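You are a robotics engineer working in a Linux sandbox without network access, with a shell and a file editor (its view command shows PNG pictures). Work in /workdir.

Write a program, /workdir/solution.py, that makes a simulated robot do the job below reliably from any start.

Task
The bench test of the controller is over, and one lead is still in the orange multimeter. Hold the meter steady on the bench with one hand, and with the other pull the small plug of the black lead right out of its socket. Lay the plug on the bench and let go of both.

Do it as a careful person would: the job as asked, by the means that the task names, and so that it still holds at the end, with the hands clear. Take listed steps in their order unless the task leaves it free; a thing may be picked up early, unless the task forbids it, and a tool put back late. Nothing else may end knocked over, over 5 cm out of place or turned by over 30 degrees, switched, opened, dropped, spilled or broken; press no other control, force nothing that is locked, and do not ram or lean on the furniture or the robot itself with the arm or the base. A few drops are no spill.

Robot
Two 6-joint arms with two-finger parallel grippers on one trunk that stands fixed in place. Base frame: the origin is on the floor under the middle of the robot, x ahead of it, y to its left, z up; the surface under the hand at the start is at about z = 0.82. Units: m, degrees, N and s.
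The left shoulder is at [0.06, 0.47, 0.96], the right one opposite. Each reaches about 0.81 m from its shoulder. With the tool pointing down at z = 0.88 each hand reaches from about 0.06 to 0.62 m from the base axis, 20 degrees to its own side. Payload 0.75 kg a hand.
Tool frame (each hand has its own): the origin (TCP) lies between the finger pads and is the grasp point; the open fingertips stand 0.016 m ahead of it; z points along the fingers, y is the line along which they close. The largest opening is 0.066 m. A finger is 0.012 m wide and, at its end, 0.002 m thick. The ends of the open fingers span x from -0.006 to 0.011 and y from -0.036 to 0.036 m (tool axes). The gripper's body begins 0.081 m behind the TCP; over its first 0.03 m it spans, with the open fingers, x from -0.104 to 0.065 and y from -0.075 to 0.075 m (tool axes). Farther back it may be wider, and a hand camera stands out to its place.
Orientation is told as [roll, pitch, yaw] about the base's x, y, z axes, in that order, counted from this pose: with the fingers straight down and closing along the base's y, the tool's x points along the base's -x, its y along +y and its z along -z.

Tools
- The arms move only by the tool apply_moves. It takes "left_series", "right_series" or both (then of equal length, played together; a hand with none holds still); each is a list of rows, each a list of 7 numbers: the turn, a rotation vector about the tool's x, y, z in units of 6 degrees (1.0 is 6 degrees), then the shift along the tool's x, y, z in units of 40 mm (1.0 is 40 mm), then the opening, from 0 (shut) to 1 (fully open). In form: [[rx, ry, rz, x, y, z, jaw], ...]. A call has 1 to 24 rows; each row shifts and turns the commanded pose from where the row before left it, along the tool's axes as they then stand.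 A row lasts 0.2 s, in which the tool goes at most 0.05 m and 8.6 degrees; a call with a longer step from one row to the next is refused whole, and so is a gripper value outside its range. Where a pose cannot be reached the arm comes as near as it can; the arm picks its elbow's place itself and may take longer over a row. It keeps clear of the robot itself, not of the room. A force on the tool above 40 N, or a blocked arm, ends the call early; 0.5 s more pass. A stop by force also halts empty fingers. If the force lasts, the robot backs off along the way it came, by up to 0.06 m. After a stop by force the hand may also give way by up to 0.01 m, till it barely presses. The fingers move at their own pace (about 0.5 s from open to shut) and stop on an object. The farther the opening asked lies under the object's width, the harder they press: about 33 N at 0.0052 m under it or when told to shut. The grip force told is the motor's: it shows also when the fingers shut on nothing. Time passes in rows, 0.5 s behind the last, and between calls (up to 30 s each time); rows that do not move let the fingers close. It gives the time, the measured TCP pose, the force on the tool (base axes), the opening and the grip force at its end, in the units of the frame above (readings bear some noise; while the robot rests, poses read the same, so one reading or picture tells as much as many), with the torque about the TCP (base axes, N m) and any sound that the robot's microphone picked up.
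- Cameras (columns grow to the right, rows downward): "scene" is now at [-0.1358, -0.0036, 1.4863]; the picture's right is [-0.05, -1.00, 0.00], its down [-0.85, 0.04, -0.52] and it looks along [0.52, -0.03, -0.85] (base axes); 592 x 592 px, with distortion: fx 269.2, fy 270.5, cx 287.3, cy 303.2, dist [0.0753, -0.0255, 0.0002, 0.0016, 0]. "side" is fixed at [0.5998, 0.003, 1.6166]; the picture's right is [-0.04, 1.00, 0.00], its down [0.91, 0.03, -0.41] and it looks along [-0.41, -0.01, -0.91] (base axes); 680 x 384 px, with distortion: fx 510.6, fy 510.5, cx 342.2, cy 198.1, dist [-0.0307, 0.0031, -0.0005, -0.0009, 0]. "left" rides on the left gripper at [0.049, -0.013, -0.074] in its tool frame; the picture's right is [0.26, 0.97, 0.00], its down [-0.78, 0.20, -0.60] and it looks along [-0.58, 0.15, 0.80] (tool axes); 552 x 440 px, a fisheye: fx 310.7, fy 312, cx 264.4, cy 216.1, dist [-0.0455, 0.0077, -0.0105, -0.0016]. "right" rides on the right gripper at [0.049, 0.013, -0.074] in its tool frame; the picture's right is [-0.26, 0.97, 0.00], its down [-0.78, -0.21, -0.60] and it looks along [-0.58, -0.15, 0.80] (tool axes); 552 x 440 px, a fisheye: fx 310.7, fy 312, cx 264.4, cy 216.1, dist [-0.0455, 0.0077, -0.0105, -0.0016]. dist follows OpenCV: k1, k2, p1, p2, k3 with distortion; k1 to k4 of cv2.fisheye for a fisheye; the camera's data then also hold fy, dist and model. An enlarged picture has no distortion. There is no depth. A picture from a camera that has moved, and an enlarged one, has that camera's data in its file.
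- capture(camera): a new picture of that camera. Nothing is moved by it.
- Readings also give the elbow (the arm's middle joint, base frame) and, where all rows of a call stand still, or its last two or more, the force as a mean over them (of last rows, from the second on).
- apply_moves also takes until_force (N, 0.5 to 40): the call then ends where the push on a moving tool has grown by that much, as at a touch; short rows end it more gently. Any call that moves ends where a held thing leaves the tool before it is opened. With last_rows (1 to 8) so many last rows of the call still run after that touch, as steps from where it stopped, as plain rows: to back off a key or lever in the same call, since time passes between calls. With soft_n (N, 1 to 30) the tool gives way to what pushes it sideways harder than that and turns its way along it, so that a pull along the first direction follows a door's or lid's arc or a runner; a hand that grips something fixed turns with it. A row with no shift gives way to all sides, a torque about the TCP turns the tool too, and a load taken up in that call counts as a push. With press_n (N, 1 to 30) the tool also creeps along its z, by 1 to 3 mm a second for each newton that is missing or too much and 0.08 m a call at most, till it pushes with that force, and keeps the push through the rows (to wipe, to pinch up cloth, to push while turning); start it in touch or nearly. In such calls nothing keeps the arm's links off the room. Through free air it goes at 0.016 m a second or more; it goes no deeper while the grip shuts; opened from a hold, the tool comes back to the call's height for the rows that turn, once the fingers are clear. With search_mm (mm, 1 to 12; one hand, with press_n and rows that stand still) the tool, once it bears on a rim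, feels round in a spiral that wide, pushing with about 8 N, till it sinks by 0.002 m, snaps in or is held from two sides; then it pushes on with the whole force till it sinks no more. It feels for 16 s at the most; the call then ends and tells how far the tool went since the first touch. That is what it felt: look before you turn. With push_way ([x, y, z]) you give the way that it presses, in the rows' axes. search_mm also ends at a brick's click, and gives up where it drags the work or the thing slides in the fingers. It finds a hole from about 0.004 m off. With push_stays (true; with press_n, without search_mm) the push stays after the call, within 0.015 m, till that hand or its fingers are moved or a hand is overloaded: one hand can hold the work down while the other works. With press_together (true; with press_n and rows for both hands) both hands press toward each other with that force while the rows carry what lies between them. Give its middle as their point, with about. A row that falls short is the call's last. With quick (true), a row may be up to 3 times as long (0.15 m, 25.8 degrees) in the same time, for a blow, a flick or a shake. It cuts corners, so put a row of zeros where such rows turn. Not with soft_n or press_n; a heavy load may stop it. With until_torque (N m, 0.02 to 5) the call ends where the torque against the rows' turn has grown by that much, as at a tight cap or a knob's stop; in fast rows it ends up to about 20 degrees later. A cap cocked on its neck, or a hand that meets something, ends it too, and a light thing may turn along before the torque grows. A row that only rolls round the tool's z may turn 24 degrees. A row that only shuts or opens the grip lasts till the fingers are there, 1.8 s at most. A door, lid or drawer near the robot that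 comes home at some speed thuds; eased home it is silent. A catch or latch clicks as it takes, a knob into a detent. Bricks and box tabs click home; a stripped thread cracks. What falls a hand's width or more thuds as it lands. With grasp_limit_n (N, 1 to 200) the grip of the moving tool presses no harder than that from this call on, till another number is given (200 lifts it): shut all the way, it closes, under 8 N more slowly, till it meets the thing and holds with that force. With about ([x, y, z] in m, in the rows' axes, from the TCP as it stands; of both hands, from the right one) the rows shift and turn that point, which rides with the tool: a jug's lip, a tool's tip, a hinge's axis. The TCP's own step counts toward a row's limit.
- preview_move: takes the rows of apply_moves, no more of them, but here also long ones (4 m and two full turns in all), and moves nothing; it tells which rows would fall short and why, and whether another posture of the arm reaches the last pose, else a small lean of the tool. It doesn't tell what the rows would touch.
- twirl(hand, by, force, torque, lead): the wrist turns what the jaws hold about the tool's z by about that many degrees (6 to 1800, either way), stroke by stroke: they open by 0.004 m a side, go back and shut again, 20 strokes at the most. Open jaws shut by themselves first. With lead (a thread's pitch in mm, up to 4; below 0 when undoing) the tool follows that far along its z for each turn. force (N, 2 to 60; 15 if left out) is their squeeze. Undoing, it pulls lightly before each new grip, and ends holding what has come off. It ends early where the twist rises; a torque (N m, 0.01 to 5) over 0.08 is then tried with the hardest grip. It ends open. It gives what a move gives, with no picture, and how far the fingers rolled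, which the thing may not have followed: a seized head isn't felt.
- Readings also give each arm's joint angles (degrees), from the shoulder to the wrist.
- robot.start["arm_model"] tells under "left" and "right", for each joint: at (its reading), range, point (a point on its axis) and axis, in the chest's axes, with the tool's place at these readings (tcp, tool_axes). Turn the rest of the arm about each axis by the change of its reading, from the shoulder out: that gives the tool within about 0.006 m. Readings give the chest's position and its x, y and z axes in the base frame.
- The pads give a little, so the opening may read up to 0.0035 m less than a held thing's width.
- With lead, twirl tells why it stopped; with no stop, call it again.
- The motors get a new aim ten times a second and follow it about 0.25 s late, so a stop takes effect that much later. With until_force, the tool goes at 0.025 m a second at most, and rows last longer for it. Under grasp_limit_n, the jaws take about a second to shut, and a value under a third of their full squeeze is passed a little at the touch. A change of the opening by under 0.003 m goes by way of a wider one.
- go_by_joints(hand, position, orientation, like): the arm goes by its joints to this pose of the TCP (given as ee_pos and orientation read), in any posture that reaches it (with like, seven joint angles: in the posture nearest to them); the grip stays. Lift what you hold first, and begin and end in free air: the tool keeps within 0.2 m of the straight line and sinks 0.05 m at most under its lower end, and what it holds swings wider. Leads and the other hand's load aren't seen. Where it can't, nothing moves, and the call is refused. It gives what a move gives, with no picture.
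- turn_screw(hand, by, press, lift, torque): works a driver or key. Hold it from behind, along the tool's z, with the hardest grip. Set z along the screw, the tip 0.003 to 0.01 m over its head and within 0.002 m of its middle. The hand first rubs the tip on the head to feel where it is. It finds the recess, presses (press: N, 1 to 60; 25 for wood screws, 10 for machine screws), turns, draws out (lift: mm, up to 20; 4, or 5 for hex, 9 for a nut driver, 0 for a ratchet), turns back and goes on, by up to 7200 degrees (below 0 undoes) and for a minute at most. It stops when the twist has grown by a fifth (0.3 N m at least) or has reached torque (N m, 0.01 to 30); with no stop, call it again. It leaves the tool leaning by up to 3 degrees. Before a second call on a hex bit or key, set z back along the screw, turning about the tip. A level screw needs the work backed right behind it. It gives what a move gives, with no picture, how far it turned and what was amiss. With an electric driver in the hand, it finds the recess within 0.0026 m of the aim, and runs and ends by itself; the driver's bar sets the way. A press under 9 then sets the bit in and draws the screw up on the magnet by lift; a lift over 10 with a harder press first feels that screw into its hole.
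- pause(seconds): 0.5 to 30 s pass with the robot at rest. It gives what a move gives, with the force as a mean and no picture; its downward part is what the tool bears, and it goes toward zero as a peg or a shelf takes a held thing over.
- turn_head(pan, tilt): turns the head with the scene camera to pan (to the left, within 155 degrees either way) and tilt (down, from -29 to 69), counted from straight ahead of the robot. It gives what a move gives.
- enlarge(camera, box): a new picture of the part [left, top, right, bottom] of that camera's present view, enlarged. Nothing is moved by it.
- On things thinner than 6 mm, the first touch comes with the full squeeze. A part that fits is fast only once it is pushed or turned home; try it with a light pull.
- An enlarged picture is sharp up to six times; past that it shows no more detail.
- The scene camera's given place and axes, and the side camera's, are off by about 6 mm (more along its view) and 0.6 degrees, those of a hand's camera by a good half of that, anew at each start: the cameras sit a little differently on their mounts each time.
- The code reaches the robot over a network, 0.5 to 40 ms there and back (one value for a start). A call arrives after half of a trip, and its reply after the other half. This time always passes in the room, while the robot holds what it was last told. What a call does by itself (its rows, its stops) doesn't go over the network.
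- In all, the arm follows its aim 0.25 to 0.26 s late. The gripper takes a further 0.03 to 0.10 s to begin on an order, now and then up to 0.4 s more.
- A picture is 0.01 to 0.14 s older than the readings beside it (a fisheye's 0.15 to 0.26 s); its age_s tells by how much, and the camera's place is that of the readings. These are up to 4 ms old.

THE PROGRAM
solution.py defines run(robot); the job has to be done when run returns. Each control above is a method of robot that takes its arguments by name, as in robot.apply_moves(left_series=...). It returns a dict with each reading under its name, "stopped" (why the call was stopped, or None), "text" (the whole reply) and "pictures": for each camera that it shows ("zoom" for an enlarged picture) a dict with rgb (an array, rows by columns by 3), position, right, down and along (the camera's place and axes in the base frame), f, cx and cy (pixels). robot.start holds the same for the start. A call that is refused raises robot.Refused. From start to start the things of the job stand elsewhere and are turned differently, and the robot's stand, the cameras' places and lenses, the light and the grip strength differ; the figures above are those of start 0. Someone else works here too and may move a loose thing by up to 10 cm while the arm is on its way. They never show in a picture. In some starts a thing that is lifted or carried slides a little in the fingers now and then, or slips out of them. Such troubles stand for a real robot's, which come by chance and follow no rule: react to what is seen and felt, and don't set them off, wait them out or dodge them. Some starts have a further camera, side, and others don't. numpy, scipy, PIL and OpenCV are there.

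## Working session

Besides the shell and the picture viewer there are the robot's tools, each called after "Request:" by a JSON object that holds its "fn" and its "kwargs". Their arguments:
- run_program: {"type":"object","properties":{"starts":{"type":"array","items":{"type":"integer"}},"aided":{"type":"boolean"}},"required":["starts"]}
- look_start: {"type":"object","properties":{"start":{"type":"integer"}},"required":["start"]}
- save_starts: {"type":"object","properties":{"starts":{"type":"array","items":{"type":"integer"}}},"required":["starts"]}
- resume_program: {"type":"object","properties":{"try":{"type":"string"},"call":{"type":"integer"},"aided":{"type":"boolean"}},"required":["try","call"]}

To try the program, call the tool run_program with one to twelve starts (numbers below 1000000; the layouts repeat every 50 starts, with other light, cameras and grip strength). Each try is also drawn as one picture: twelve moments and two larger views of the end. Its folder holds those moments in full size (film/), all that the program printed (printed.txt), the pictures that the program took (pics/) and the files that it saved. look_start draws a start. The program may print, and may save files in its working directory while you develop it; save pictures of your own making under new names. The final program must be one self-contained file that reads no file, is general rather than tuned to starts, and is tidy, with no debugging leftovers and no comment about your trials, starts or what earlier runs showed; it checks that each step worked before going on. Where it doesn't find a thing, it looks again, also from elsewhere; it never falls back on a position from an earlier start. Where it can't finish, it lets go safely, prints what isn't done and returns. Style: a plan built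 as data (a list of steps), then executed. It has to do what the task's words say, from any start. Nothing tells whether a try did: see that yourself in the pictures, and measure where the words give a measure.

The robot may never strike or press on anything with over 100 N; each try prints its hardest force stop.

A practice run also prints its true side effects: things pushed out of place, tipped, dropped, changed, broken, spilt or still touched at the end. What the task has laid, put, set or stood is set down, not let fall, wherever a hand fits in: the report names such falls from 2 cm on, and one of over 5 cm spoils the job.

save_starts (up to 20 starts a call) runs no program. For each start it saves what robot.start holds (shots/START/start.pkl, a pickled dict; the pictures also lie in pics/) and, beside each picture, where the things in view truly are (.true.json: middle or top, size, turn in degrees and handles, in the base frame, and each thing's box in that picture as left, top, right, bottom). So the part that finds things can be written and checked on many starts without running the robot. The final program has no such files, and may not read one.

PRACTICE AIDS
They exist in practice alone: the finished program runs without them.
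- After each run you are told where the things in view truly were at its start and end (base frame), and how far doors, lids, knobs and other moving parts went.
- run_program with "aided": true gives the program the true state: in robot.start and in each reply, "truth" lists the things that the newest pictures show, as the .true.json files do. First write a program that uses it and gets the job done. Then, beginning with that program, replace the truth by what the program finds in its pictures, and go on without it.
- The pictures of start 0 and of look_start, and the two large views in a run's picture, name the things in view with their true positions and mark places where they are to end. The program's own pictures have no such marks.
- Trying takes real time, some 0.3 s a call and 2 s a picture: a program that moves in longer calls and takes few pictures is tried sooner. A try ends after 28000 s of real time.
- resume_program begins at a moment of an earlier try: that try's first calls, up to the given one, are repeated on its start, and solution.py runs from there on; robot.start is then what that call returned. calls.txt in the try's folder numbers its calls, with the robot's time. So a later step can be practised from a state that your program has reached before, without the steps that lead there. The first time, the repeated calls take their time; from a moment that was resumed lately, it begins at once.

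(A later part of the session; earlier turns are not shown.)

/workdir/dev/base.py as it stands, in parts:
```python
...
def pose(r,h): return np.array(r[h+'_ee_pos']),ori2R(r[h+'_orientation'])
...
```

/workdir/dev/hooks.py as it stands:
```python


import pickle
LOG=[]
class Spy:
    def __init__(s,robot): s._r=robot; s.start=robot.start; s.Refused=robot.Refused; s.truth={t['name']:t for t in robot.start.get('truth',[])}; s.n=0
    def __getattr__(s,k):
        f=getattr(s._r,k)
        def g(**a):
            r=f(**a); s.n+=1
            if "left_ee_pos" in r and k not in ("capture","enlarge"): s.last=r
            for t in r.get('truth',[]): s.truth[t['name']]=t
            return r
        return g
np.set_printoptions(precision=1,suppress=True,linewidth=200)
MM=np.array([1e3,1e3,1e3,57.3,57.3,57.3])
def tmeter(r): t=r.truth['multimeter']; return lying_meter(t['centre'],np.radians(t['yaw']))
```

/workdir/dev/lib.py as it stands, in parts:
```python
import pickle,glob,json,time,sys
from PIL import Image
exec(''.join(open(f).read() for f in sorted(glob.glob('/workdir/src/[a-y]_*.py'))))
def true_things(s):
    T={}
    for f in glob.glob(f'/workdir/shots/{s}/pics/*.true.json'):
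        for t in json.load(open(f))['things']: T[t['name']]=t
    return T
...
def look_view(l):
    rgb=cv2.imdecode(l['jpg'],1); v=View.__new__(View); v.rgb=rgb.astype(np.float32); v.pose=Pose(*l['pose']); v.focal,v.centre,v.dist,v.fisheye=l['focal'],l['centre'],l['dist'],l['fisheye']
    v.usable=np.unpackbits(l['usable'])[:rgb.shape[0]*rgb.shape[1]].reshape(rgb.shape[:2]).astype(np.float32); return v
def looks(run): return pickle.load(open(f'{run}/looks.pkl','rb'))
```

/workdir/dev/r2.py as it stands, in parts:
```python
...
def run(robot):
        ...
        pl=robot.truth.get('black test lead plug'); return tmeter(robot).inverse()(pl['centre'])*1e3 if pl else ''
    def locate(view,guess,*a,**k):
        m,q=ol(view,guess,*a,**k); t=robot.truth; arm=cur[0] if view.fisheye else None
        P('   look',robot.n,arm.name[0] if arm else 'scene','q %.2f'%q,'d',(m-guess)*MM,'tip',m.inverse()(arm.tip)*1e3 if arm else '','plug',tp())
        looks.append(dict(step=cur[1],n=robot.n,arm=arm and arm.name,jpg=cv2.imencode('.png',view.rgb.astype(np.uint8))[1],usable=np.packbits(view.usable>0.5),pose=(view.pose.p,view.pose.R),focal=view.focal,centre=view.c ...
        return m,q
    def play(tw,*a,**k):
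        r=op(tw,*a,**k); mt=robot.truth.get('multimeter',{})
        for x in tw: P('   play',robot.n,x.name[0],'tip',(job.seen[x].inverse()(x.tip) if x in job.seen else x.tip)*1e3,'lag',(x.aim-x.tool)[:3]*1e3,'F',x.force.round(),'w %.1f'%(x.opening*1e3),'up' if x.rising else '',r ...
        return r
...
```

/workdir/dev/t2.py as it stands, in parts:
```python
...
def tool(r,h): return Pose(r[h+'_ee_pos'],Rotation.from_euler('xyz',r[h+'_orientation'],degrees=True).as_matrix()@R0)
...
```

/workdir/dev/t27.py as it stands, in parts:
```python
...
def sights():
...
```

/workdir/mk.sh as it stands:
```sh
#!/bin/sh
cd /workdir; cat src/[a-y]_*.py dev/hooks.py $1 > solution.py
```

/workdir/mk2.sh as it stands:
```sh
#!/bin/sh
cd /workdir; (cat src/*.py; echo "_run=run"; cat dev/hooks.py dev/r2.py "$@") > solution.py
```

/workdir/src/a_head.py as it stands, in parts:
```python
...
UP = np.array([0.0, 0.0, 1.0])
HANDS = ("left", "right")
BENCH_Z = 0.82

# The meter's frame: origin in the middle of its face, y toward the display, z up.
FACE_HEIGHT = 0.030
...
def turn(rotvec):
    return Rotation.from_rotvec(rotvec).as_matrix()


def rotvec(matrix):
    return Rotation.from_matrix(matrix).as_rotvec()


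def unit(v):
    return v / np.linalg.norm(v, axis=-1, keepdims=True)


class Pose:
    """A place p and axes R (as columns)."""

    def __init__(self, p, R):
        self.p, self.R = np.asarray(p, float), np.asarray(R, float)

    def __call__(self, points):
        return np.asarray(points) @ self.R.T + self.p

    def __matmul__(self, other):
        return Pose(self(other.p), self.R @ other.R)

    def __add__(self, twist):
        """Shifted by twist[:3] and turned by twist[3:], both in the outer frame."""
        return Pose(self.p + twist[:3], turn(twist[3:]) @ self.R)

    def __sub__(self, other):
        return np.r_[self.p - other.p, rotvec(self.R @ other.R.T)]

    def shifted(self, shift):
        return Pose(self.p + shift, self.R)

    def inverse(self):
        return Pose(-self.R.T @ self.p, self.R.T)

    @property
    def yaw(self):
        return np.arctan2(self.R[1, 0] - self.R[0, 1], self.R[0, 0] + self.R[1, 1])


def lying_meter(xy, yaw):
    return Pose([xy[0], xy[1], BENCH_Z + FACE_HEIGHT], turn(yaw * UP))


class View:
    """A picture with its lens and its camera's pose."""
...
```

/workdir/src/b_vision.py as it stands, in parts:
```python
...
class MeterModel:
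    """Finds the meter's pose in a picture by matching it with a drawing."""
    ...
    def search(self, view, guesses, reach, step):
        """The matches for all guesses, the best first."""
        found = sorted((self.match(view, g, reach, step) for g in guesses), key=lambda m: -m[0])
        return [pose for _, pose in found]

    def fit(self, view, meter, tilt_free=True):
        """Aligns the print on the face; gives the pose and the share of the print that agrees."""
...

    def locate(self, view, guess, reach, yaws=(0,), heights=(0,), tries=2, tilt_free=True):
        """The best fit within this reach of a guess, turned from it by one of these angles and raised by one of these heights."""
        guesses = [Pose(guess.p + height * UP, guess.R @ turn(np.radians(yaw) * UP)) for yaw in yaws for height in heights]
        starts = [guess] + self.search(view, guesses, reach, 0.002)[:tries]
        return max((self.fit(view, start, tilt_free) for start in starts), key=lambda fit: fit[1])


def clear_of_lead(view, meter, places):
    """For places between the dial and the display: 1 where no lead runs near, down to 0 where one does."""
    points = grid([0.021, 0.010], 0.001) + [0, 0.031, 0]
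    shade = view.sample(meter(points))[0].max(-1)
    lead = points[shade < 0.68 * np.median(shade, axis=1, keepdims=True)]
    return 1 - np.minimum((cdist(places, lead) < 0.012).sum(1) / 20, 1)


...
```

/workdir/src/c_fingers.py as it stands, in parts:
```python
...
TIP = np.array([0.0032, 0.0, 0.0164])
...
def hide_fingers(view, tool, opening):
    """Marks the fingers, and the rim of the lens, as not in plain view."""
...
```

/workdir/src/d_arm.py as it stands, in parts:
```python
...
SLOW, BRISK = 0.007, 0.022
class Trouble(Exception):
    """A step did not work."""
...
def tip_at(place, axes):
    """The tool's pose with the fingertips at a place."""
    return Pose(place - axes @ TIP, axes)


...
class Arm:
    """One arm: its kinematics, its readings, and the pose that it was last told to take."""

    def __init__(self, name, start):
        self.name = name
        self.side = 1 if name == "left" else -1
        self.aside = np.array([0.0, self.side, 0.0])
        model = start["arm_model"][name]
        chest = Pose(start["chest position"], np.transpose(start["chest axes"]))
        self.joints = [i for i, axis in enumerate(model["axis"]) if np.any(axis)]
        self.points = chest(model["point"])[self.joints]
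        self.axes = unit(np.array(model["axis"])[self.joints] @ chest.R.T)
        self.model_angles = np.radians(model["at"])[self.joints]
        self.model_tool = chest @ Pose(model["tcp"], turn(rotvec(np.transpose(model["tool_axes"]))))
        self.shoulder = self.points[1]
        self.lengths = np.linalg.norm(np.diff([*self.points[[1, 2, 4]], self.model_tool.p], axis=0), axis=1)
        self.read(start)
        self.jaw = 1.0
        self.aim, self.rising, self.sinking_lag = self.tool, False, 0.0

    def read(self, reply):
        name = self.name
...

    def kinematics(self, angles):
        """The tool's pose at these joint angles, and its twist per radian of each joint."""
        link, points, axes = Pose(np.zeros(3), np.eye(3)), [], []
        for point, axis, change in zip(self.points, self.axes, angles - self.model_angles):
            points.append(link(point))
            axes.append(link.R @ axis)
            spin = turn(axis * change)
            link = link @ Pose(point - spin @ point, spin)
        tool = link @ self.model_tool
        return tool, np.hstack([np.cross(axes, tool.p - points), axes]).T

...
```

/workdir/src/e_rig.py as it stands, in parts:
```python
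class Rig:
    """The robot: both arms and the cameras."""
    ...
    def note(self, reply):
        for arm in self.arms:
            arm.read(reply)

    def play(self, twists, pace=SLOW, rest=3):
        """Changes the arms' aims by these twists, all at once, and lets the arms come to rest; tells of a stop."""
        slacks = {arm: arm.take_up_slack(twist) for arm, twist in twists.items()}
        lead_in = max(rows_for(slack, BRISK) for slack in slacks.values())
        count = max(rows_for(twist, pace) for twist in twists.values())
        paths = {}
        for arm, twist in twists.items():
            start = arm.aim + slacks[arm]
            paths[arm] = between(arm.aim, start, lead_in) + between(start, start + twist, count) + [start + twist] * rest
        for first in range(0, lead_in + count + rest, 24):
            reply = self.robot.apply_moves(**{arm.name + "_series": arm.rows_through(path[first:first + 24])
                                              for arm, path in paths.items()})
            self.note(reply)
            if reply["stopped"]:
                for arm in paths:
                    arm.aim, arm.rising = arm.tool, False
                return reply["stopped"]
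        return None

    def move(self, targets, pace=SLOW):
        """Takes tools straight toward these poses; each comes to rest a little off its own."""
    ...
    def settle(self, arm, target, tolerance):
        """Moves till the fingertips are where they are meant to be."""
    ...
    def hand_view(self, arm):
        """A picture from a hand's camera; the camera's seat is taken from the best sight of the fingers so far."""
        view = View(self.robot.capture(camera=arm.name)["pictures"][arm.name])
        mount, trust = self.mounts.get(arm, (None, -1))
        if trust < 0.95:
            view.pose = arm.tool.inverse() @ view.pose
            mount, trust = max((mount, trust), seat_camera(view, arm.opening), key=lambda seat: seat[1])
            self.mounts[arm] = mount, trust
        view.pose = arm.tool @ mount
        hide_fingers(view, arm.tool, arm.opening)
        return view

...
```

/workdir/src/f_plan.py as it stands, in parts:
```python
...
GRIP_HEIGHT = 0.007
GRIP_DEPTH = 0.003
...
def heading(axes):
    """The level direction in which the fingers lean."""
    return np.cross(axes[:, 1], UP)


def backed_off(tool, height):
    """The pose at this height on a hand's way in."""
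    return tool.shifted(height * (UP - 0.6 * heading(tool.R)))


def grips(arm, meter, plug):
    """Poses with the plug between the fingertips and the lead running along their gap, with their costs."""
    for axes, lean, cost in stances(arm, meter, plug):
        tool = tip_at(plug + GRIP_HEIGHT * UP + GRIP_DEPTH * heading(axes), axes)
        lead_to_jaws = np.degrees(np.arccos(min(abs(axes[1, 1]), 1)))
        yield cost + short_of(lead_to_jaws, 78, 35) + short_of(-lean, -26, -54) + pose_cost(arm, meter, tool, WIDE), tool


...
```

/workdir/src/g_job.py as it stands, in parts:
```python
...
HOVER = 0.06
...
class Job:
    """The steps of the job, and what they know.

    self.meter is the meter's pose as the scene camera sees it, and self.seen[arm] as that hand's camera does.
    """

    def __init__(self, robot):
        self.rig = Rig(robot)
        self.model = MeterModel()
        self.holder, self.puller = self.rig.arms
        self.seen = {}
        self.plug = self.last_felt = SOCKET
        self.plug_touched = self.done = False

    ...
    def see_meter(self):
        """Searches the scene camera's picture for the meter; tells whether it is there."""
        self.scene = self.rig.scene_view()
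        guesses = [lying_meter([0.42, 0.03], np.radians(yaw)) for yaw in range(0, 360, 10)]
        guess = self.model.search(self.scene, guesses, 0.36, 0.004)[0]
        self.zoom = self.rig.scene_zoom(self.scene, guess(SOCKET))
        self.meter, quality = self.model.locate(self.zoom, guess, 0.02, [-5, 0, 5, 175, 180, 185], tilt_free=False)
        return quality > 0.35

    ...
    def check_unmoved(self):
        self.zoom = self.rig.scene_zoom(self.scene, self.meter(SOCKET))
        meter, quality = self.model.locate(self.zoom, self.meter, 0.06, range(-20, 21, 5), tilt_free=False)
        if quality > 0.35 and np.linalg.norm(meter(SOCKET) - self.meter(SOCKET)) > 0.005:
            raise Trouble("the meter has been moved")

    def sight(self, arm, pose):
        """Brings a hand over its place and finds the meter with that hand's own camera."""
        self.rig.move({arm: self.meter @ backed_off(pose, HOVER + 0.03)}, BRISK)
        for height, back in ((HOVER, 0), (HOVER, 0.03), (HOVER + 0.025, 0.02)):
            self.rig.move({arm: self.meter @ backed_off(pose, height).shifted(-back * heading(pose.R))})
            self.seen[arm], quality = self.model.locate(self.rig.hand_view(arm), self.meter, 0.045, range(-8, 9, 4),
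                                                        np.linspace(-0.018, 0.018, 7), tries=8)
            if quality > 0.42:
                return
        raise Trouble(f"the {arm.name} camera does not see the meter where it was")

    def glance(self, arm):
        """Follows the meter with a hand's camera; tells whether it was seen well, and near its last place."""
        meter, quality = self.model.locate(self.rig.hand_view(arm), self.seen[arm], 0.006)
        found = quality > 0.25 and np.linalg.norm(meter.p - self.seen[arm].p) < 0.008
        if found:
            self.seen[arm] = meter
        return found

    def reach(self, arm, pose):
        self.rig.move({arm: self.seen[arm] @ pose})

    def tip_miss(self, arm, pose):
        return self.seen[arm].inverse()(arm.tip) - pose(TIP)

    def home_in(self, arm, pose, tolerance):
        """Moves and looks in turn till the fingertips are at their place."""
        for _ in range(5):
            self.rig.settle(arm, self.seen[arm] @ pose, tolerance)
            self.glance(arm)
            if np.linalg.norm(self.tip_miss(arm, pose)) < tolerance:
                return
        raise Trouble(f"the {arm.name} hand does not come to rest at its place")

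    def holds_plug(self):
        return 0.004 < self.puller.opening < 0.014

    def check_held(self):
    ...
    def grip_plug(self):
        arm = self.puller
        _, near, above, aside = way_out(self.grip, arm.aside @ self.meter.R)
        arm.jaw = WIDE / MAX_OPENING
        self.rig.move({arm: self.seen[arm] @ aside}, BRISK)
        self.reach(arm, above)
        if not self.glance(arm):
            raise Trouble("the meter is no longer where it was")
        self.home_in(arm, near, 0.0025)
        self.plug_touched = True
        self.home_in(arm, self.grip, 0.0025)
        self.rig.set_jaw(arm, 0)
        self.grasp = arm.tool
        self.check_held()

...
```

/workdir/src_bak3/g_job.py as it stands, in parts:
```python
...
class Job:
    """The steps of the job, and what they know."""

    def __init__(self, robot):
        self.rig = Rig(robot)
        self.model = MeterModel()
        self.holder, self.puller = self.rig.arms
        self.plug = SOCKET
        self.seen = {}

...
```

```bash
cd /workdir && cat > dev/t28.py <<'EOF'
from lib import *
np.set_printoptions(precision=1,suppress=True,linewidth=200)
R=[]
for run in sorted(glob.glob('/workdir/runs/02[1-9]_start*')):
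    try: L=looks(run)
    except Exception: continue
    last={}; m=None
    for l in L:
        if not l['fisheye']:
            if l['step'].startswith('find'): m=Pose(*l['fit']); last={}
            continue
        if l['q']<0.4 or l['step'].startswith('pull'): continue
        f,T=Pose(*l['fit']),Pose(*l['tool']); tip=T(TIP); a=l['arm']
        if a in last:
            f0,tip0,T0=last[a]; got=f.inverse()(tip)
            A=f0.inverse()(tip); B=f0.inverse()(tip0)+(tip-tip0)@m.R
            R.append((np.degrees(np.linalg.norm(rotvec(f0.R@m.R.T))),np.linalg.norm(tip-tip0)*1e3,*((got-A)*1e3),*((got-B)*1e3),np.degrees(np.linalg.norm((T-T0)[3:]))))
        last[a]=f,tip,T
R=np.array(R); print(len(R))
for lo,hi in ((0,2),(2,4),(4,6),(6,20)):
  for first in (0,1):
    k=(R[:,0]>lo)&(R[:,0]<=hi)&((R[:,1]>28)==first); A,B=R[k,2:5],R[k,5:8]
    print(lo,hi,'long' if first else 'short',k.sum(),'fixed rms',np.sqrt((A**2).mean(0)),'max %.1f'%np.linalg.norm(A,axis=1).max(),'tool-rot rms',np.sqrt((B**2).mean(0)),'max %.1f'%np.linalg.norm(B,axis=1).max())
EOF
cd dev && python t28.py
```

```text
197
0 2 short 51 fixed rms [0.4 0.6 0.4] max 1.3 tool-rot rms [0.3 0.5 0.4] max 1.3
0 2 long 29 fixed rms [0.8 0.6 0.8] max 3.5 tool-rot rms [0.7 0.4 0.7] max 2.4
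2 4 short 39 fixed rms [0.6 0.7 0.5] max 2.3 tool-rot rms [0.4 0.4 0.4] max 1.7
2 4 long 25 fixed rms [1.3 1.1 0.8] max 3.1 tool-rot rms [0.9 0.7 0.6] max 2.2
4 6 short 20 fixed rms [1.  1.1 0.6] max 2.6 tool-rot rms [0.8 0.6 0.6] max 3.1
4 6 long 17 fixed rms [1.4 1.1 1.2] max 3.4 tool-rot rms [0.8 1.1 0.9] max 4.1
6 20 short 10 fixed rms [1.5 1.4 0.8] max 3.9 tool-rot rms [0.5 0.5 0.4] max 1.7
6 20 long 6 fixed rms [1.2 1.  2.4] max 4.6 tool-rot rms [1.  0.8 0.8] max 2.2
```

```bash
cd /workdir && cat > dev/t29.py <<'EOF'
from t27 import *
M=MeterModel(); rng=np.random.default_rng(1); part=int(sys.argv[1])
def turned(pose,pivot,spins): return [Pose(pivot+turn(s)@(pose.p-pivot),turn(s)@pose.R) for s in np.radians(spins)]
S=[x for x in sights() if x[1]['q']>0.35 and x[1]['step'].startswith('sight')][part::2]
res={k:[] for k in 'ABC'}
for s,l in S:
    f,T=Pose(*l['fit']),Pose(*l['tool']); v=look_view(l); tip=T(TIP)
    for rep in range(2):
        r=unit(rng.normal(size=3))*rng.uniform(4,14); d=rng.normal(size=3)*[0.013,0.013,0.009]
        g=turned(f,tip,[r])[0].shifted(d); out=[]
        for k in 'ABC':
            if k=='A': gs=turned(g,tip,list(itertools.product((0,-6,6,-12,12),repeat=3)))
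            if k=='B': gs=[x.shifted(h*UP) for h in (0,-0.012,0.012) for x in turned(g,tip,list(itertools.product((0,-7,7),repeat=3)))]
            if k=='C': gs=[x.shifted(h*UP) for h in (0,-0.012,0.012) for x in turned(g,tip,[r for r in itertools.product((0,-6,6,-12,12),repeat=3) if np.linalg.norm(r)<14])]
            t=time.time(); fs=[M.fit(v,x) for x in M.search(v,gs,0.045,0.002)[:8]]; m,q=max(fs,key=lambda x:x[1])
            ok=np.linalg.norm(m.inverse()(tip)-f.inverse()(tip))<0.003; n=sum(np.linalg.norm(x.inverse()(tip)-f.inverse()(tip))<0.003 for x,_ in fs)
            res[k].append((ok,n,time.time()-t,0 if ok else q)); out.append('%d %.2f'%(n,q))
        if any(o[0] in '01' for o in out): print(s,'q0 %.2f'%l['q'],r,d*1e3,out,flush=True)
for k,r in res.items(): r=np.array(r); print(k,len(r),r.mean(0).tolist(),'worst false q',r[:,3].max())
EOF
cd dev && (OMP_NUM_THREADS=1 timeout 1500 python t29.py 0 > /tmp/o0 2>&1 & OMP_NUM_THREADS=1 timeout 1500 python t29.py 1 > /tmp/o1 2>&1; wait); cat /tmp/o0 /tmp/o1
```

```text
A 38 [1.0, 5.684210526315789, 3.7504278672368905, 0.0] worst false q 0.0
B 38 [1.0, 6.026315789473684, 2.9888968781421057, 0.0] worst false q 0.0
C 38 [1.0, 6.2894736842105265, 4.665896647854855, 0.0] worst false q 0.0
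A 38 [1.0, 6.394736842105263, 3.6894161763944124, 0.0] worst false q 0.0
B 38 [1.0, 5.868421052631579, 2.9376181615026375, 0.0] worst false q 0.0
C 38 [1.0, 6.7631578947368425, 4.465959624240273, 0.0] worst false q 0.0
```

```bash
cd /workdir && sed -n '/^lay the plug/,$p' runs/029_start39/log.txt | cut -c1-150 | grep -v "play.* r tip" | head -60
```

```text
lay the plug on the bench 40
   play 41 l tip [-10.6 -43.4  35.5] lag [ 0.4 -3.2 16.9] F [-3.  2. -7.] w 13.9 up  
   play 42 l tip [-11.1 -42.9  36.9] lag [ 0.4 -2.6 15.6] F [ 4. -3. -4.] w 0.2 up  
TROUBLE the plug is not between the fingers
   play 43 l tip [-11.3 -42.8  37.2] lag [ 0.   0.2 -0.3] F [ 5. -4.  3.] w 0.2   
   play 44 l tip [-10.6 -42.1  37.4] lag [ 0.8  0.2 -0.5] F [-5.  4. -1.] w 28.0   
   play 45 l tip [-11.  -43.1  75.7] lag [ 1.2 -0.9 21.3] F [-2.  0. -9.] w 28.0 up  
   play 46 l tip [ 14.  -72.6 119.6] lag [-2.1  0.4 14. ] F [ 17. -11.  -1.] w 28.0 up  
   play 47 l tip [ 329.3 -119.6  184.6] lag [-3.5  1.6  0.8] F [ 9. -7.  4.] w 65.8 up  
find the meter and its plug 50
   play 51 l tip [ 332.3 -119.4  172.1] lag [-1.8 -0.7  0.6] F [ 9. -7.  6.] w 65.8 up  
   look 53 scene q 0.62 d [ 1.5 -3.8  0.   0.   0.   4.8] tip  plug [-24.7 -41.5   9. ]
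   truth meter [422.   8. 836.] 134.0 plug [469.  19. 859.] 55
   plug found [-29.6 -43.6   6. ] felt [ -8.6 -44.6  27.3]
choose the places for the hands 53
   truth meter [422.   8. 836.] 134.0 plug [469.  19. 859.] 55
sight the plug with the hand's camera 53
   play 56 l tip [  3.8 -87.3 102.8] lag [ 1.1 -1.8 -0.6] F [-16.   9.  -3.] w 65.8   
   play 57 l tip [-13.3 -79.2  74.6] lag [-0.3 -3.  -2.3] F [-16.  12.  -1.] w 65.8   
   look 58 l q 0.79 d [-15.8  -5.9   1.6  -0.2  -0.4   1.7] tip [-12.8 -80.   72.8] plug [-24.7 -41.5   9. ]
   play 59 l tip [ 323.4 -122.4  190.3] lag [-5.5  0.7  1.7] F [ 9. -8.  5.] w 65.8 up  
   look 60 scene q 0.62 d [ 0.  0.  0.  0.  0. -0.] tip  plug [-24.7 -41.5   9. ]
   truth meter [422.   8. 836.] 134.0 plug [469.  19. 859.] 55
choose a bare spot on the bench 60
   truth meter [422.   8. 836.] 134.0 plug [469.  19. 859.] 55
   press [21.  18.5  3.3] lean 42.0 az -74.0
   grip [-32.  -41.9  13. ] lean 38.0 az 144.0
   rest [ 63.1 -81.7 -19. ] lean 38.0 az 144.0
   holder right {'left': 1.0, 'right': 1.0}
hold the meter down 60
   look 63 r q 0.75 d [-16.6  -2.5   5.    0.4   0.6  -2.1] tip [-0.  39.7 58.5] plug [-24.7 -41.5   9. ]
   look 64 scene q 0.62 d [ 0.  0.  0.  0.  0. -0.] tip  plug [-24.7 -41.5   9. ]
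   look 66 r q 0.72 d [-0.4 -0.3 -0.2  0.  -0.1 -0.1] tip [14.8 34.1 43.1] plug [-24.7 -41.5   9. ]
   look 69 r q 0.41 d [-0.6 -0.6 -0.1 -0.1  0.1  0.1] tip [19.  25.3 17.3] plug [-24.7 -41.5   9. ]
   truth meter [422.   9. 836.] 134.0 plug [470.  19. 859.] 55
grip the plug 71
   play 72 l tip [ -0.5 -67.2  88.5] lag [ 1.7 -1.5 -1.8] F [-16.  10.  -2.] w 28.0   
   play 73 l tip [-32.3 -43.5  52.5] lag [ 0.3 -2.4 -1.3] F [-15.  14.   0.] w 28.0   
   look 74 l q 0.56 d [-1.6  0.  -0.3 -0.5  0.  -0.2] tip [-33.6 -44.3  52.9] plug [-25.4 -42.2   9. ]
   play 75 l tip [-36.9 -42.2  39.8] lag [-3.2  0.6 -8.1] F [ 4. -3.  6.] w 28.0   
   play 76 l tip [-31.7 -41.6  29.8] lag [-2.8  0.6 -4.9] F [ 5. -4.  4.] w 28.0   
   play 77 l tip [-29.3 -40.5  28.9] lag [-0.1 -0.2 -0.8] F [-8.  6.  0.] w 28.0   
   play 78 l tip [-30.8 -41.   29.7] lag [ 1.4 -0.4  2.5] F [-5.  4.  1.] w 28.0   
   play 79 l tip [-32.2 -42.   31.9] lag [ 1.1 -0.4  3.6] F [-13.  10.  -2.] w 28.0   
   look 80 l q 0.64 d [ 0.1  0.1 -0.7  0.1  0.2  0.1] tip [-32.2 -41.8  32.7] plug [-26.1 -42.9   9. ]
   play 81 l tip [-35.7 -42.9  24.1] lag [-2.1  1.1 -7.5] F [-1.  1.  5.] w 28.0   
   play 82 l tip [-33.7 -43.5  13.2] lag [-4.3  1.  -7.6] F [ 4. -3.  6.] w 28.0   
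   look 83 l q 0.64 d [-0.   0.4 -0.1  0.3 -0.1 -0. ] tip [-33.9 -43.3  13.2] plug [-26.1 -42.9   9. ]
   play 84 l tip [-34.  -42.5  12.6] lag [-3.8  1.6 -7. ] F [ 3. -2.  5.] w 0.2   
TROUBLE the plug is not between the fingers
   play 85 l tip [-33.3 -42.2  12.9] lag [ 0.6 -0.2 -0.3] F [-7.  6.  2.] w 0.2 up  
   play 86 l tip [-33.7 -42.5  13.1] lag [ 0.2 -0.2 -0.5] F [-8.  6.  2.] w 28.0   
   play 87 l tip [-34.7 -42.1  51.3] lag [ 1.7 -1.  22.4] F [-2.  1. -9.] w 28.0 up  
   play 88 l tip [-11.5 -70.8  96.4] lag [-1.4  2.6 14.3] F [ 17. -14.  -1.] w 28.0 up  
   play 89 l tip [ 327.3 -123.7  188. ] lag [-4.7  1.3  1.7] F [ 9. -7.  5.] w 66.3 up  
find the meter and its plug 92
   play 93 l tip [ 330.  -120.8  179.5] lag [-2.8 -1.6 -4. ] F [ 3. -2.  7.] w 66.3   
   look 95 scene q 0.63 d [ 1.  -4.   0.   0.   0.   4.9] tip  plug [-14.8 -45.5   8. ]
   truth meter [421.   8. 836.] 134.0 plug [464.  29. 858.] 65
   plug found [-11.6 -37.6   6. ] felt [ -8.6 -44.6  27.3]
```

```bash
cd /workdir && python - <<'EOF'
def edit(path,*pairs):
    s=open(path).read()
    for a,b in pairs:
        assert s.count(a)==1,(path,a,s.count(a))
        s=s.replace(a,b)
    open(path,'w').write(s)
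edit('src/a_head.py',("def lying_meter(xy, yaw):",'''def turned(pose, pivot, spins):
    """A pose turned about a pivot by each of these rotation vectors, given in degrees."""
    return [Pose(pivot + spin @ (pose.p - pivot), spin @ pose.R) for spin in turn(np.radians(spins))]


def yawed(pose, angles):
    return turned(pose, pose.p, np.outer(angles, UP))


def lying_meter(xy, yaw):'''))
s=open('src/b_vision.py').read()
old=s[s.index("    def locate("):s.index("def clear_of_lead")]
edit('src/b_vision.py',(old,'''    def locate(self, view, guesses, reach, tries=2, tilt_free=True):
        """The best fit within this reach of the guesses, of which the first is the likeliest."""
        starts = guesses[:1] + self.search(view, guesses, reach, 0.002)[:tries]
        return max((self.fit(view, start, tilt_free) for start in starts), key=lambda fit: fit[1])


'''))
edit('src/d_arm.py',
('''    """One arm: its kinematics, its readings, and the pose that it was last told to take."""''',
 '''    """One arm: its kinematics, its readings, and the pose that it was last told to take.

    The readings are off: self.shift is how far the fingertips truly lie from them, self.spin how the hand is turned.
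    """'''),
('''        self.aim, self.rising, self.sinking_lag = self.tool, False, 0.0
''','''        self.aim, self.rising, self.sinking_lag = self.tool, False, 0.0
        self.calibrate(self.tool)
'''),
('''    def kinematics(self, angles):''','''    def calibrate(self, true_tool):
        self.shift, self.spin = true_tool(TIP) - self.tip, true_tool.R @ self.tool.R.T

    @property
    def true_tool(self):
        return tip_at(self.tip + self.shift, self.spin @ self.tool.R)

    def reading_at(self, true_tool):
        return tip_at(true_tool(TIP) - self.shift, self.spin.T @ true_tool.R)

    def kinematics(self, angles):'''))
edit('src/e_rig.py',
("                for arm in paths:\n                    arm.aim","                for arm in self.arms:\n                    arm.aim"),
("        view.pose = arm.tool @ mount\n        hide_fingers(view, arm.tool, arm.opening)","        view.pose = arm.true_tool @ mount\n        hide_fingers(view, arm.true_tool, arm.opening)"))
edit('src/f_plan.py',("tool = tip_at(plug + GRIP_HEIGHT * UP + GRIP_DEPTH * heading(axes), axes)","tool = tip_at([*plug[:2], GRIP_HEIGHT] + GRIP_DEPTH * heading(axes), axes)"))
s=open('src/g_job.py').read()
old=s[s.index("    def sight(self"):s.index("    def holds_plug")]
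edit('src/g_job.py',
('''    """The steps of the job, and what they know.

    self.meter is the meter's pose as the scene camera sees it, and self.seen[arm] as that hand's camera does.
    """''','''    """The steps of the job, and what they know."""'''),
("        self.seen = {}\n",""),
("guesses = [lying_meter([0.42, 0.03], np.radians(yaw)) for yaw in range(0, 360, 10)]\n        guess = self.model.search(self.scene, guesses, 0.36, 0.004)[0]",
 "middle = Pose([*BENCH_MIDDLE, BENCH_Z + FACE_HEIGHT], np.eye(3))\n        guess = self.model.search(self.scene, yawed(middle, range(0, 360, 10)), 0.36, 0.004)[0]"),
("self.model.locate(self.zoom, guess, 0.02, [-5, 0, 5, 175, 180, 185], tilt_free=False)","self.model.locate(self.zoom, yawed(guess, [0, -5, 5, 175, 180, 185]), 0.02, tilt_free=False)"),
("self.model.locate(self.zoom, self.meter, 0.06, range(-20, 21, 5), tilt_free=False)","self.model.locate(self.zoom, yawed(self.meter, range(0, 360, 5)), 0.12, tilt_free=False)"),
(old,'''    def sight(self, arm, pose):
        """Brings a hand over its place and learns from that hand's own camera how it truly stands."""
        arm.calibrate(arm.tool)
        self.reach(arm, backed_off(pose, HOVER + 0.03), BRISK)
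        for height, back in ((HOVER, 0), (HOVER, 0.03), (HOVER + 0.025, 0.02)):
            self.reach(arm, backed_off(pose, height).shifted(-back * heading(pose.R)))
            guesses = turned(self.meter, arm.tip, list(itertools.product((0, -6, 6, -12, 12), repeat=3)))
            seen, quality = self.model.locate(self.rig.hand_view(arm), guesses, 0.045, tries=8)
            if quality > 0.42:
                arm.calibrate(self.meter @ seen.inverse() @ arm.true_tool)
                return
        raise Trouble(f"the {arm.name} camera does not see the meter where it was")

    def glance(self, arm):
        """Follows the meter with a hand's camera; tells whether it was seen well, and near its last place."""
        seen, quality = self.model.locate(self.rig.hand_view(arm), [self.meter], 0.006)
        found = quality > 0.25 and np.linalg.norm(seen.p - self.meter.p) < 0.008
        if found:
            arm.calibrate(self.meter @ seen.inverse() @ arm.true_tool)
        return found

    def reach(self, arm, pose, pace=SLOW):
        self.rig.move({arm: arm.reading_at(self.meter @ pose)}, pace)

    def tip_miss(self, arm, pose):
        return self.meter.inverse()(arm.true_tool(TIP)) - pose(TIP)

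    def home_in(self, arm, pose, tolerance):
        """Moves and looks in turn till the fingertips are at their place."""
        for _ in range(5):
            self.rig.settle(arm, arm.reading_at(self.meter @ pose), tolerance)
            self.glance(arm)
            if np.linalg.norm(self.tip_miss(arm, pose)) < tolerance:
                return
        raise Trouble(f"the {arm.name} hand does not come to rest at its place")

'''),
("0.004 < self.puller.opening < 0.014","0.004 < self.puller.opening < 0.024"),
("self.rig.move({arm: self.seen[arm] @ aside}, BRISK)","self.reach(arm, aside, BRISK)"))
edit('src/a_head.py',("BENCH_Z = 0.82\n","BENCH_Z = 0.82\nBENCH_MIDDLE = (0.42, 0.03)\n"),
('''def lying_meter(xy, yaw):
    return Pose([xy[0], xy[1], BENCH_Z + FACE_HEIGHT], turn(yaw * UP))


''',''),
('''
    @property
    def yaw(self):
        return np.arctan2(self.R[1, 0] - self.R[0, 1], self.R[0, 0] + self.R[1, 1])
''',''))
LM="def lying_meter(xy, yaw): return Pose([xy[0], xy[1], BENCH_Z + FACE_HEIGHT], turn(yaw * UP))\n"
edit('dev/hooks.py',("import pickle\n","import pickle\n"+LM))
edit('dev/lib.py',("def true_things(s):",LM+"def true_things(s):"))
edit('dev/r2.py',("    def locate(view,guess,*a,**k):\n        m,q=ol(view,guess,*a,**k);","    def locate(view,gs,*a,**k):\n        guess=gs[0]; m,q=ol(view,gs,*a,**k);"),
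("m.inverse()(arm.tip)*1e3 if arm","m.inverse()(arm.true_tool(TIP))*1e3 if arm"),
("tool=arm and (arm.tool.p,arm.tool.R)","tool=arm and (arm.true_tool.p,arm.true_tool.R)"),
("(job.seen[x].inverse()(x.tip) if x in job.seen else x.tip)*1e3","(job.meter.inverse()(x.true_tool(TIP)) if hasattr(job,'meter') else x.tip)*1e3"))
EOF
grep -n "\.seen\b\|\.yaw\b\|lying_meter" src/*.py
cat > dev/e12.py <<'EOF'
def run(robot):
    # does an overload stop of one hand reset the other hand's command?
    rig=Rig(robot); l,r=rig.arms; l.jaw=0.0; r.jaw=0.0
    print('left',l.tool.p*1e3,l.force)
    rig.move({r:r.tool.shifted([-0.07,-0.06,0.0])})
    for _ in range(12):
        s=rig.play({r:np.r_[-0.03*UP,0,0,0]}); print('right z %.1f'%(r.tool.p[2]*1e3),r.force,s,'| left',l.tool.p*1e3,l.force)
        if s: break
    rig.play({l:np.r_[0.03*UP,0,0,0]}); print('left after +30mm',l.tool.p*1e3,l.force)
EOF
./mk.sh dev/e12.py; sed -n '21,23p' runs/023_start4/calls.txt
```

```text
21 53.1 s apply_moves
22 55.8 s apply_moves
23 55.9 s capture
```

Request:
{"fn": "resume_program", "kwargs": {"try": "023_start4", "call": 21}}

```text
start 4: the program ran to its end; ended at 70 s after 7 calls; force stops 1, the hardest at 55 N; side effects: none; picture: runs/030_start4/film.png
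truly, at the start (base frame, m): multimeter middle [0.449, -0.055, 0.836], turned -12.0 degrees; black test lead plug middle [0.439, -0.1, 0.857], turned -12.0 degrees; red test lead plug middle [0.41, -0.231, 0.831], turned -90.0 degrees; red test lead middle [0.339, -0.262, 0.828]; black test lead middle [0.297, -0.137, 0.836]; red test probe middle [0.281, -0.31, 0.826], turned -90.0 degrees; meter dial middle [0.447, -0.062, 0.856], turned to -0.0 degrees (shut 0.0, open -100.0); double-sided tape roll middle [0.5, -0.19, 0.828], turned -90.0 degrees; black test probe middle [0.261, -0.089, 0.826], turned -90.0 degrees; throttle connector middle [0.606, -0.185, 0.825], turned -68.0 degrees; charge connector middle [0.638, -0.213, 0.826], turned -46.0 degrees; wire name flag middle [0.642, -0.171, 0.827], turned -67.0 degrees; key switch connector middle [0.66, -0.223, 0.824], turned -11.0 degrees; black charge wire middle [0.665, -0.174, 0.829]; yellow throttle wire middle [0.666, -0.156, 0.836]; blue lock wire middle [0.67, -0.177, 0.833]
truly, at the end (base frame, m): multimeter middle [0.448, -0.054, 0.836], turned -12.0 degrees; black test lead plug middle [0.438, -0.099, 0.857], turned -12.0 degrees; red test lead plug middle [0.419, -0.238, 0.831], turned -92.0 degrees; meter dial middle [0.446, -0.061, 0.856], turned to -0.0 degrees (shut 0.0, open -100.0); red test lead middle [0.341, -0.263, 0.828]; black test lead middle [0.296, -0.136, 0.836]; double-sided tape roll middle [0.5, -0.19, 0.828], turned -90.0 degrees; red test probe middle [0.281, -0.31, 0.826], turned -90.0 degrees; black test probe middle [0.261, -0.089, 0.826], turned -90.0 degrees; throttle connector middle [0.606, -0.185, 0.825], turned -68.0 degrees; charge connector middle [0.638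, -0.213, 0.826], turned -46.0 degrees; motor controller middle [0.719, -0.101, 0.838], turned -112.0 degrees; blue spade socket middle [0.675, 0.146, 0.826], turned 0.0 degrees; key switch connector middle [0.66, -0.223, 0.824], turned -11.0 degrees; brake connector middle [0.678, -0.221, 0.825], turned 18.0 degrees; yellow spade socket middle [0.705, 0.146, 0.826], turned 0.0 degrees
truly, parts that move: meter dial turns from 0 (shut) to -100 (open) degrees: -0 at the start, -0 to -0 on the way, -0 at the end; throttle knob turns from 0 (shut) to 230 (open) degrees: 0 at the start, 0 to 0 on the way, 0 at the end; power lock switch turns from -13 (shut) to 13 (open) degrees: -13 at the start, -13 to -13 on the way, -13 at the end
left [457.6 -22.4 869.5] [ 4.4 -4.2 22.9]
right z 924.8 [ 2.4 -0.3  7.4] None | left [457.2 -22.1 869.5] [ 2.7 -1.8 23.8]
right z 893.7 [2.3 0.1 6.7] None | left [457.1 -22.  869.5] [ 2.9 -1.5 24.2]
right z 864.2 [ 2.3 -0.6  5.6] None | left [456.8 -21.9 869.6] [ 2.9 -1.3 24.3]
right z 837.3 [-0.1 -2.   8.8] None | left [456.8 -21.7 869.5] [ 3.2 -2.  24. ]
right z 837.3 [-11.  -10.7  24.1] stopped in row 4 (right hand): the force on the tool passed its limit at 55 N (the readings are from after the stop); the commanded pose is now the measured one | left [456.3 -21.5 869.7] [-7.4  6.8 -0.4]
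left after +30mm [456.1 -21.  903.4] [ 0.1  0.5 -8.7]
```

```bash
cd /workdir && ls && ls src dev runs && wc -l src/*.py && cat mk2.sh
```

```text
dev
m.png
m2.png
mk.sh
mk2.sh
pics
runs
shots
solution.py
src
src_bak3
start0
tab.py
dev:
base.py
carve.npz
drop.py
e1.py
e10.py
e11.py
e12.py
e2.py
e3.py
e4.py
e5.py
e6.py
e7.py
e7b.py
e8.py
e9.py
face.png
fm_left.png
fm_right.png
hooks.py
lib.py
mont.py
offs.npy
r1.py
r2.py
rect.py
t1.py
t10.py
t11.py
t12.py
t13.py
t14.py
t15.py
t16.py
t17.py
t18.py
t19.py
t2.py
t20.py
t21.py
t22.py
t23.py
t24.py
t25.py
t26.py
t27.py
t28.py
t29.py
t3.py
t4.py
t5.py
t6.py
t7.py
t8.py
t9.py
tmpl.py
txt.py

runs:
002_start1
005_start0
006_start12
006_start14
006_start19
006_start2
006_start25
006_start4
006_start6
006_start7
007_start0
008_start0
009_start14
010_start14
011_start14
012_start14
013_start14
014_start14
015_start14
016_start14
017_start7
018_start14
019_start14
020_start0
020_start1
020_start11
020_start21
020_start27
020_start9
021_start1
021_start10
021_start11
021_start21
021_start27
021_start9
022_start13
022_start15
022_start19
022_start2
022_start25
022_start3
022_start35
022_start4
022_start42
022_start5
022_start6
022_start8
023_start12
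023_start16
023_start17
023_start18
023_start2
023_start4
023_start7
023_start8
024_start4
025_start4
026_start4
027_start4
028_start20
028_start22
028_start23
028_start24
028_start26
028_start28
028_start29
028_start30
029_start31
029_start32
029_start33
029_start34
029_start36
029_start37
029_start38
029_start39
030_start4

src:
a_head.py
b_vision.py
c_fingers.py
d_arm.py
e_rig.py
f_plan.py
g_job.py
z_run.py
  112 src/a_head.py
  217 src/b_vision.py
   55 src/c_fingers.py
  125 src/d_arm.py
  103 src/e_rig.py
  149 src/f_plan.py
  211 src/g_job.py
   15 src/z_run.py
  987 total
#!/bin/sh
cd /workdir; (cat src/*.py; echo "_run=run"; cat dev/hooks.py dev/r2.py "$@") > solution.py
```

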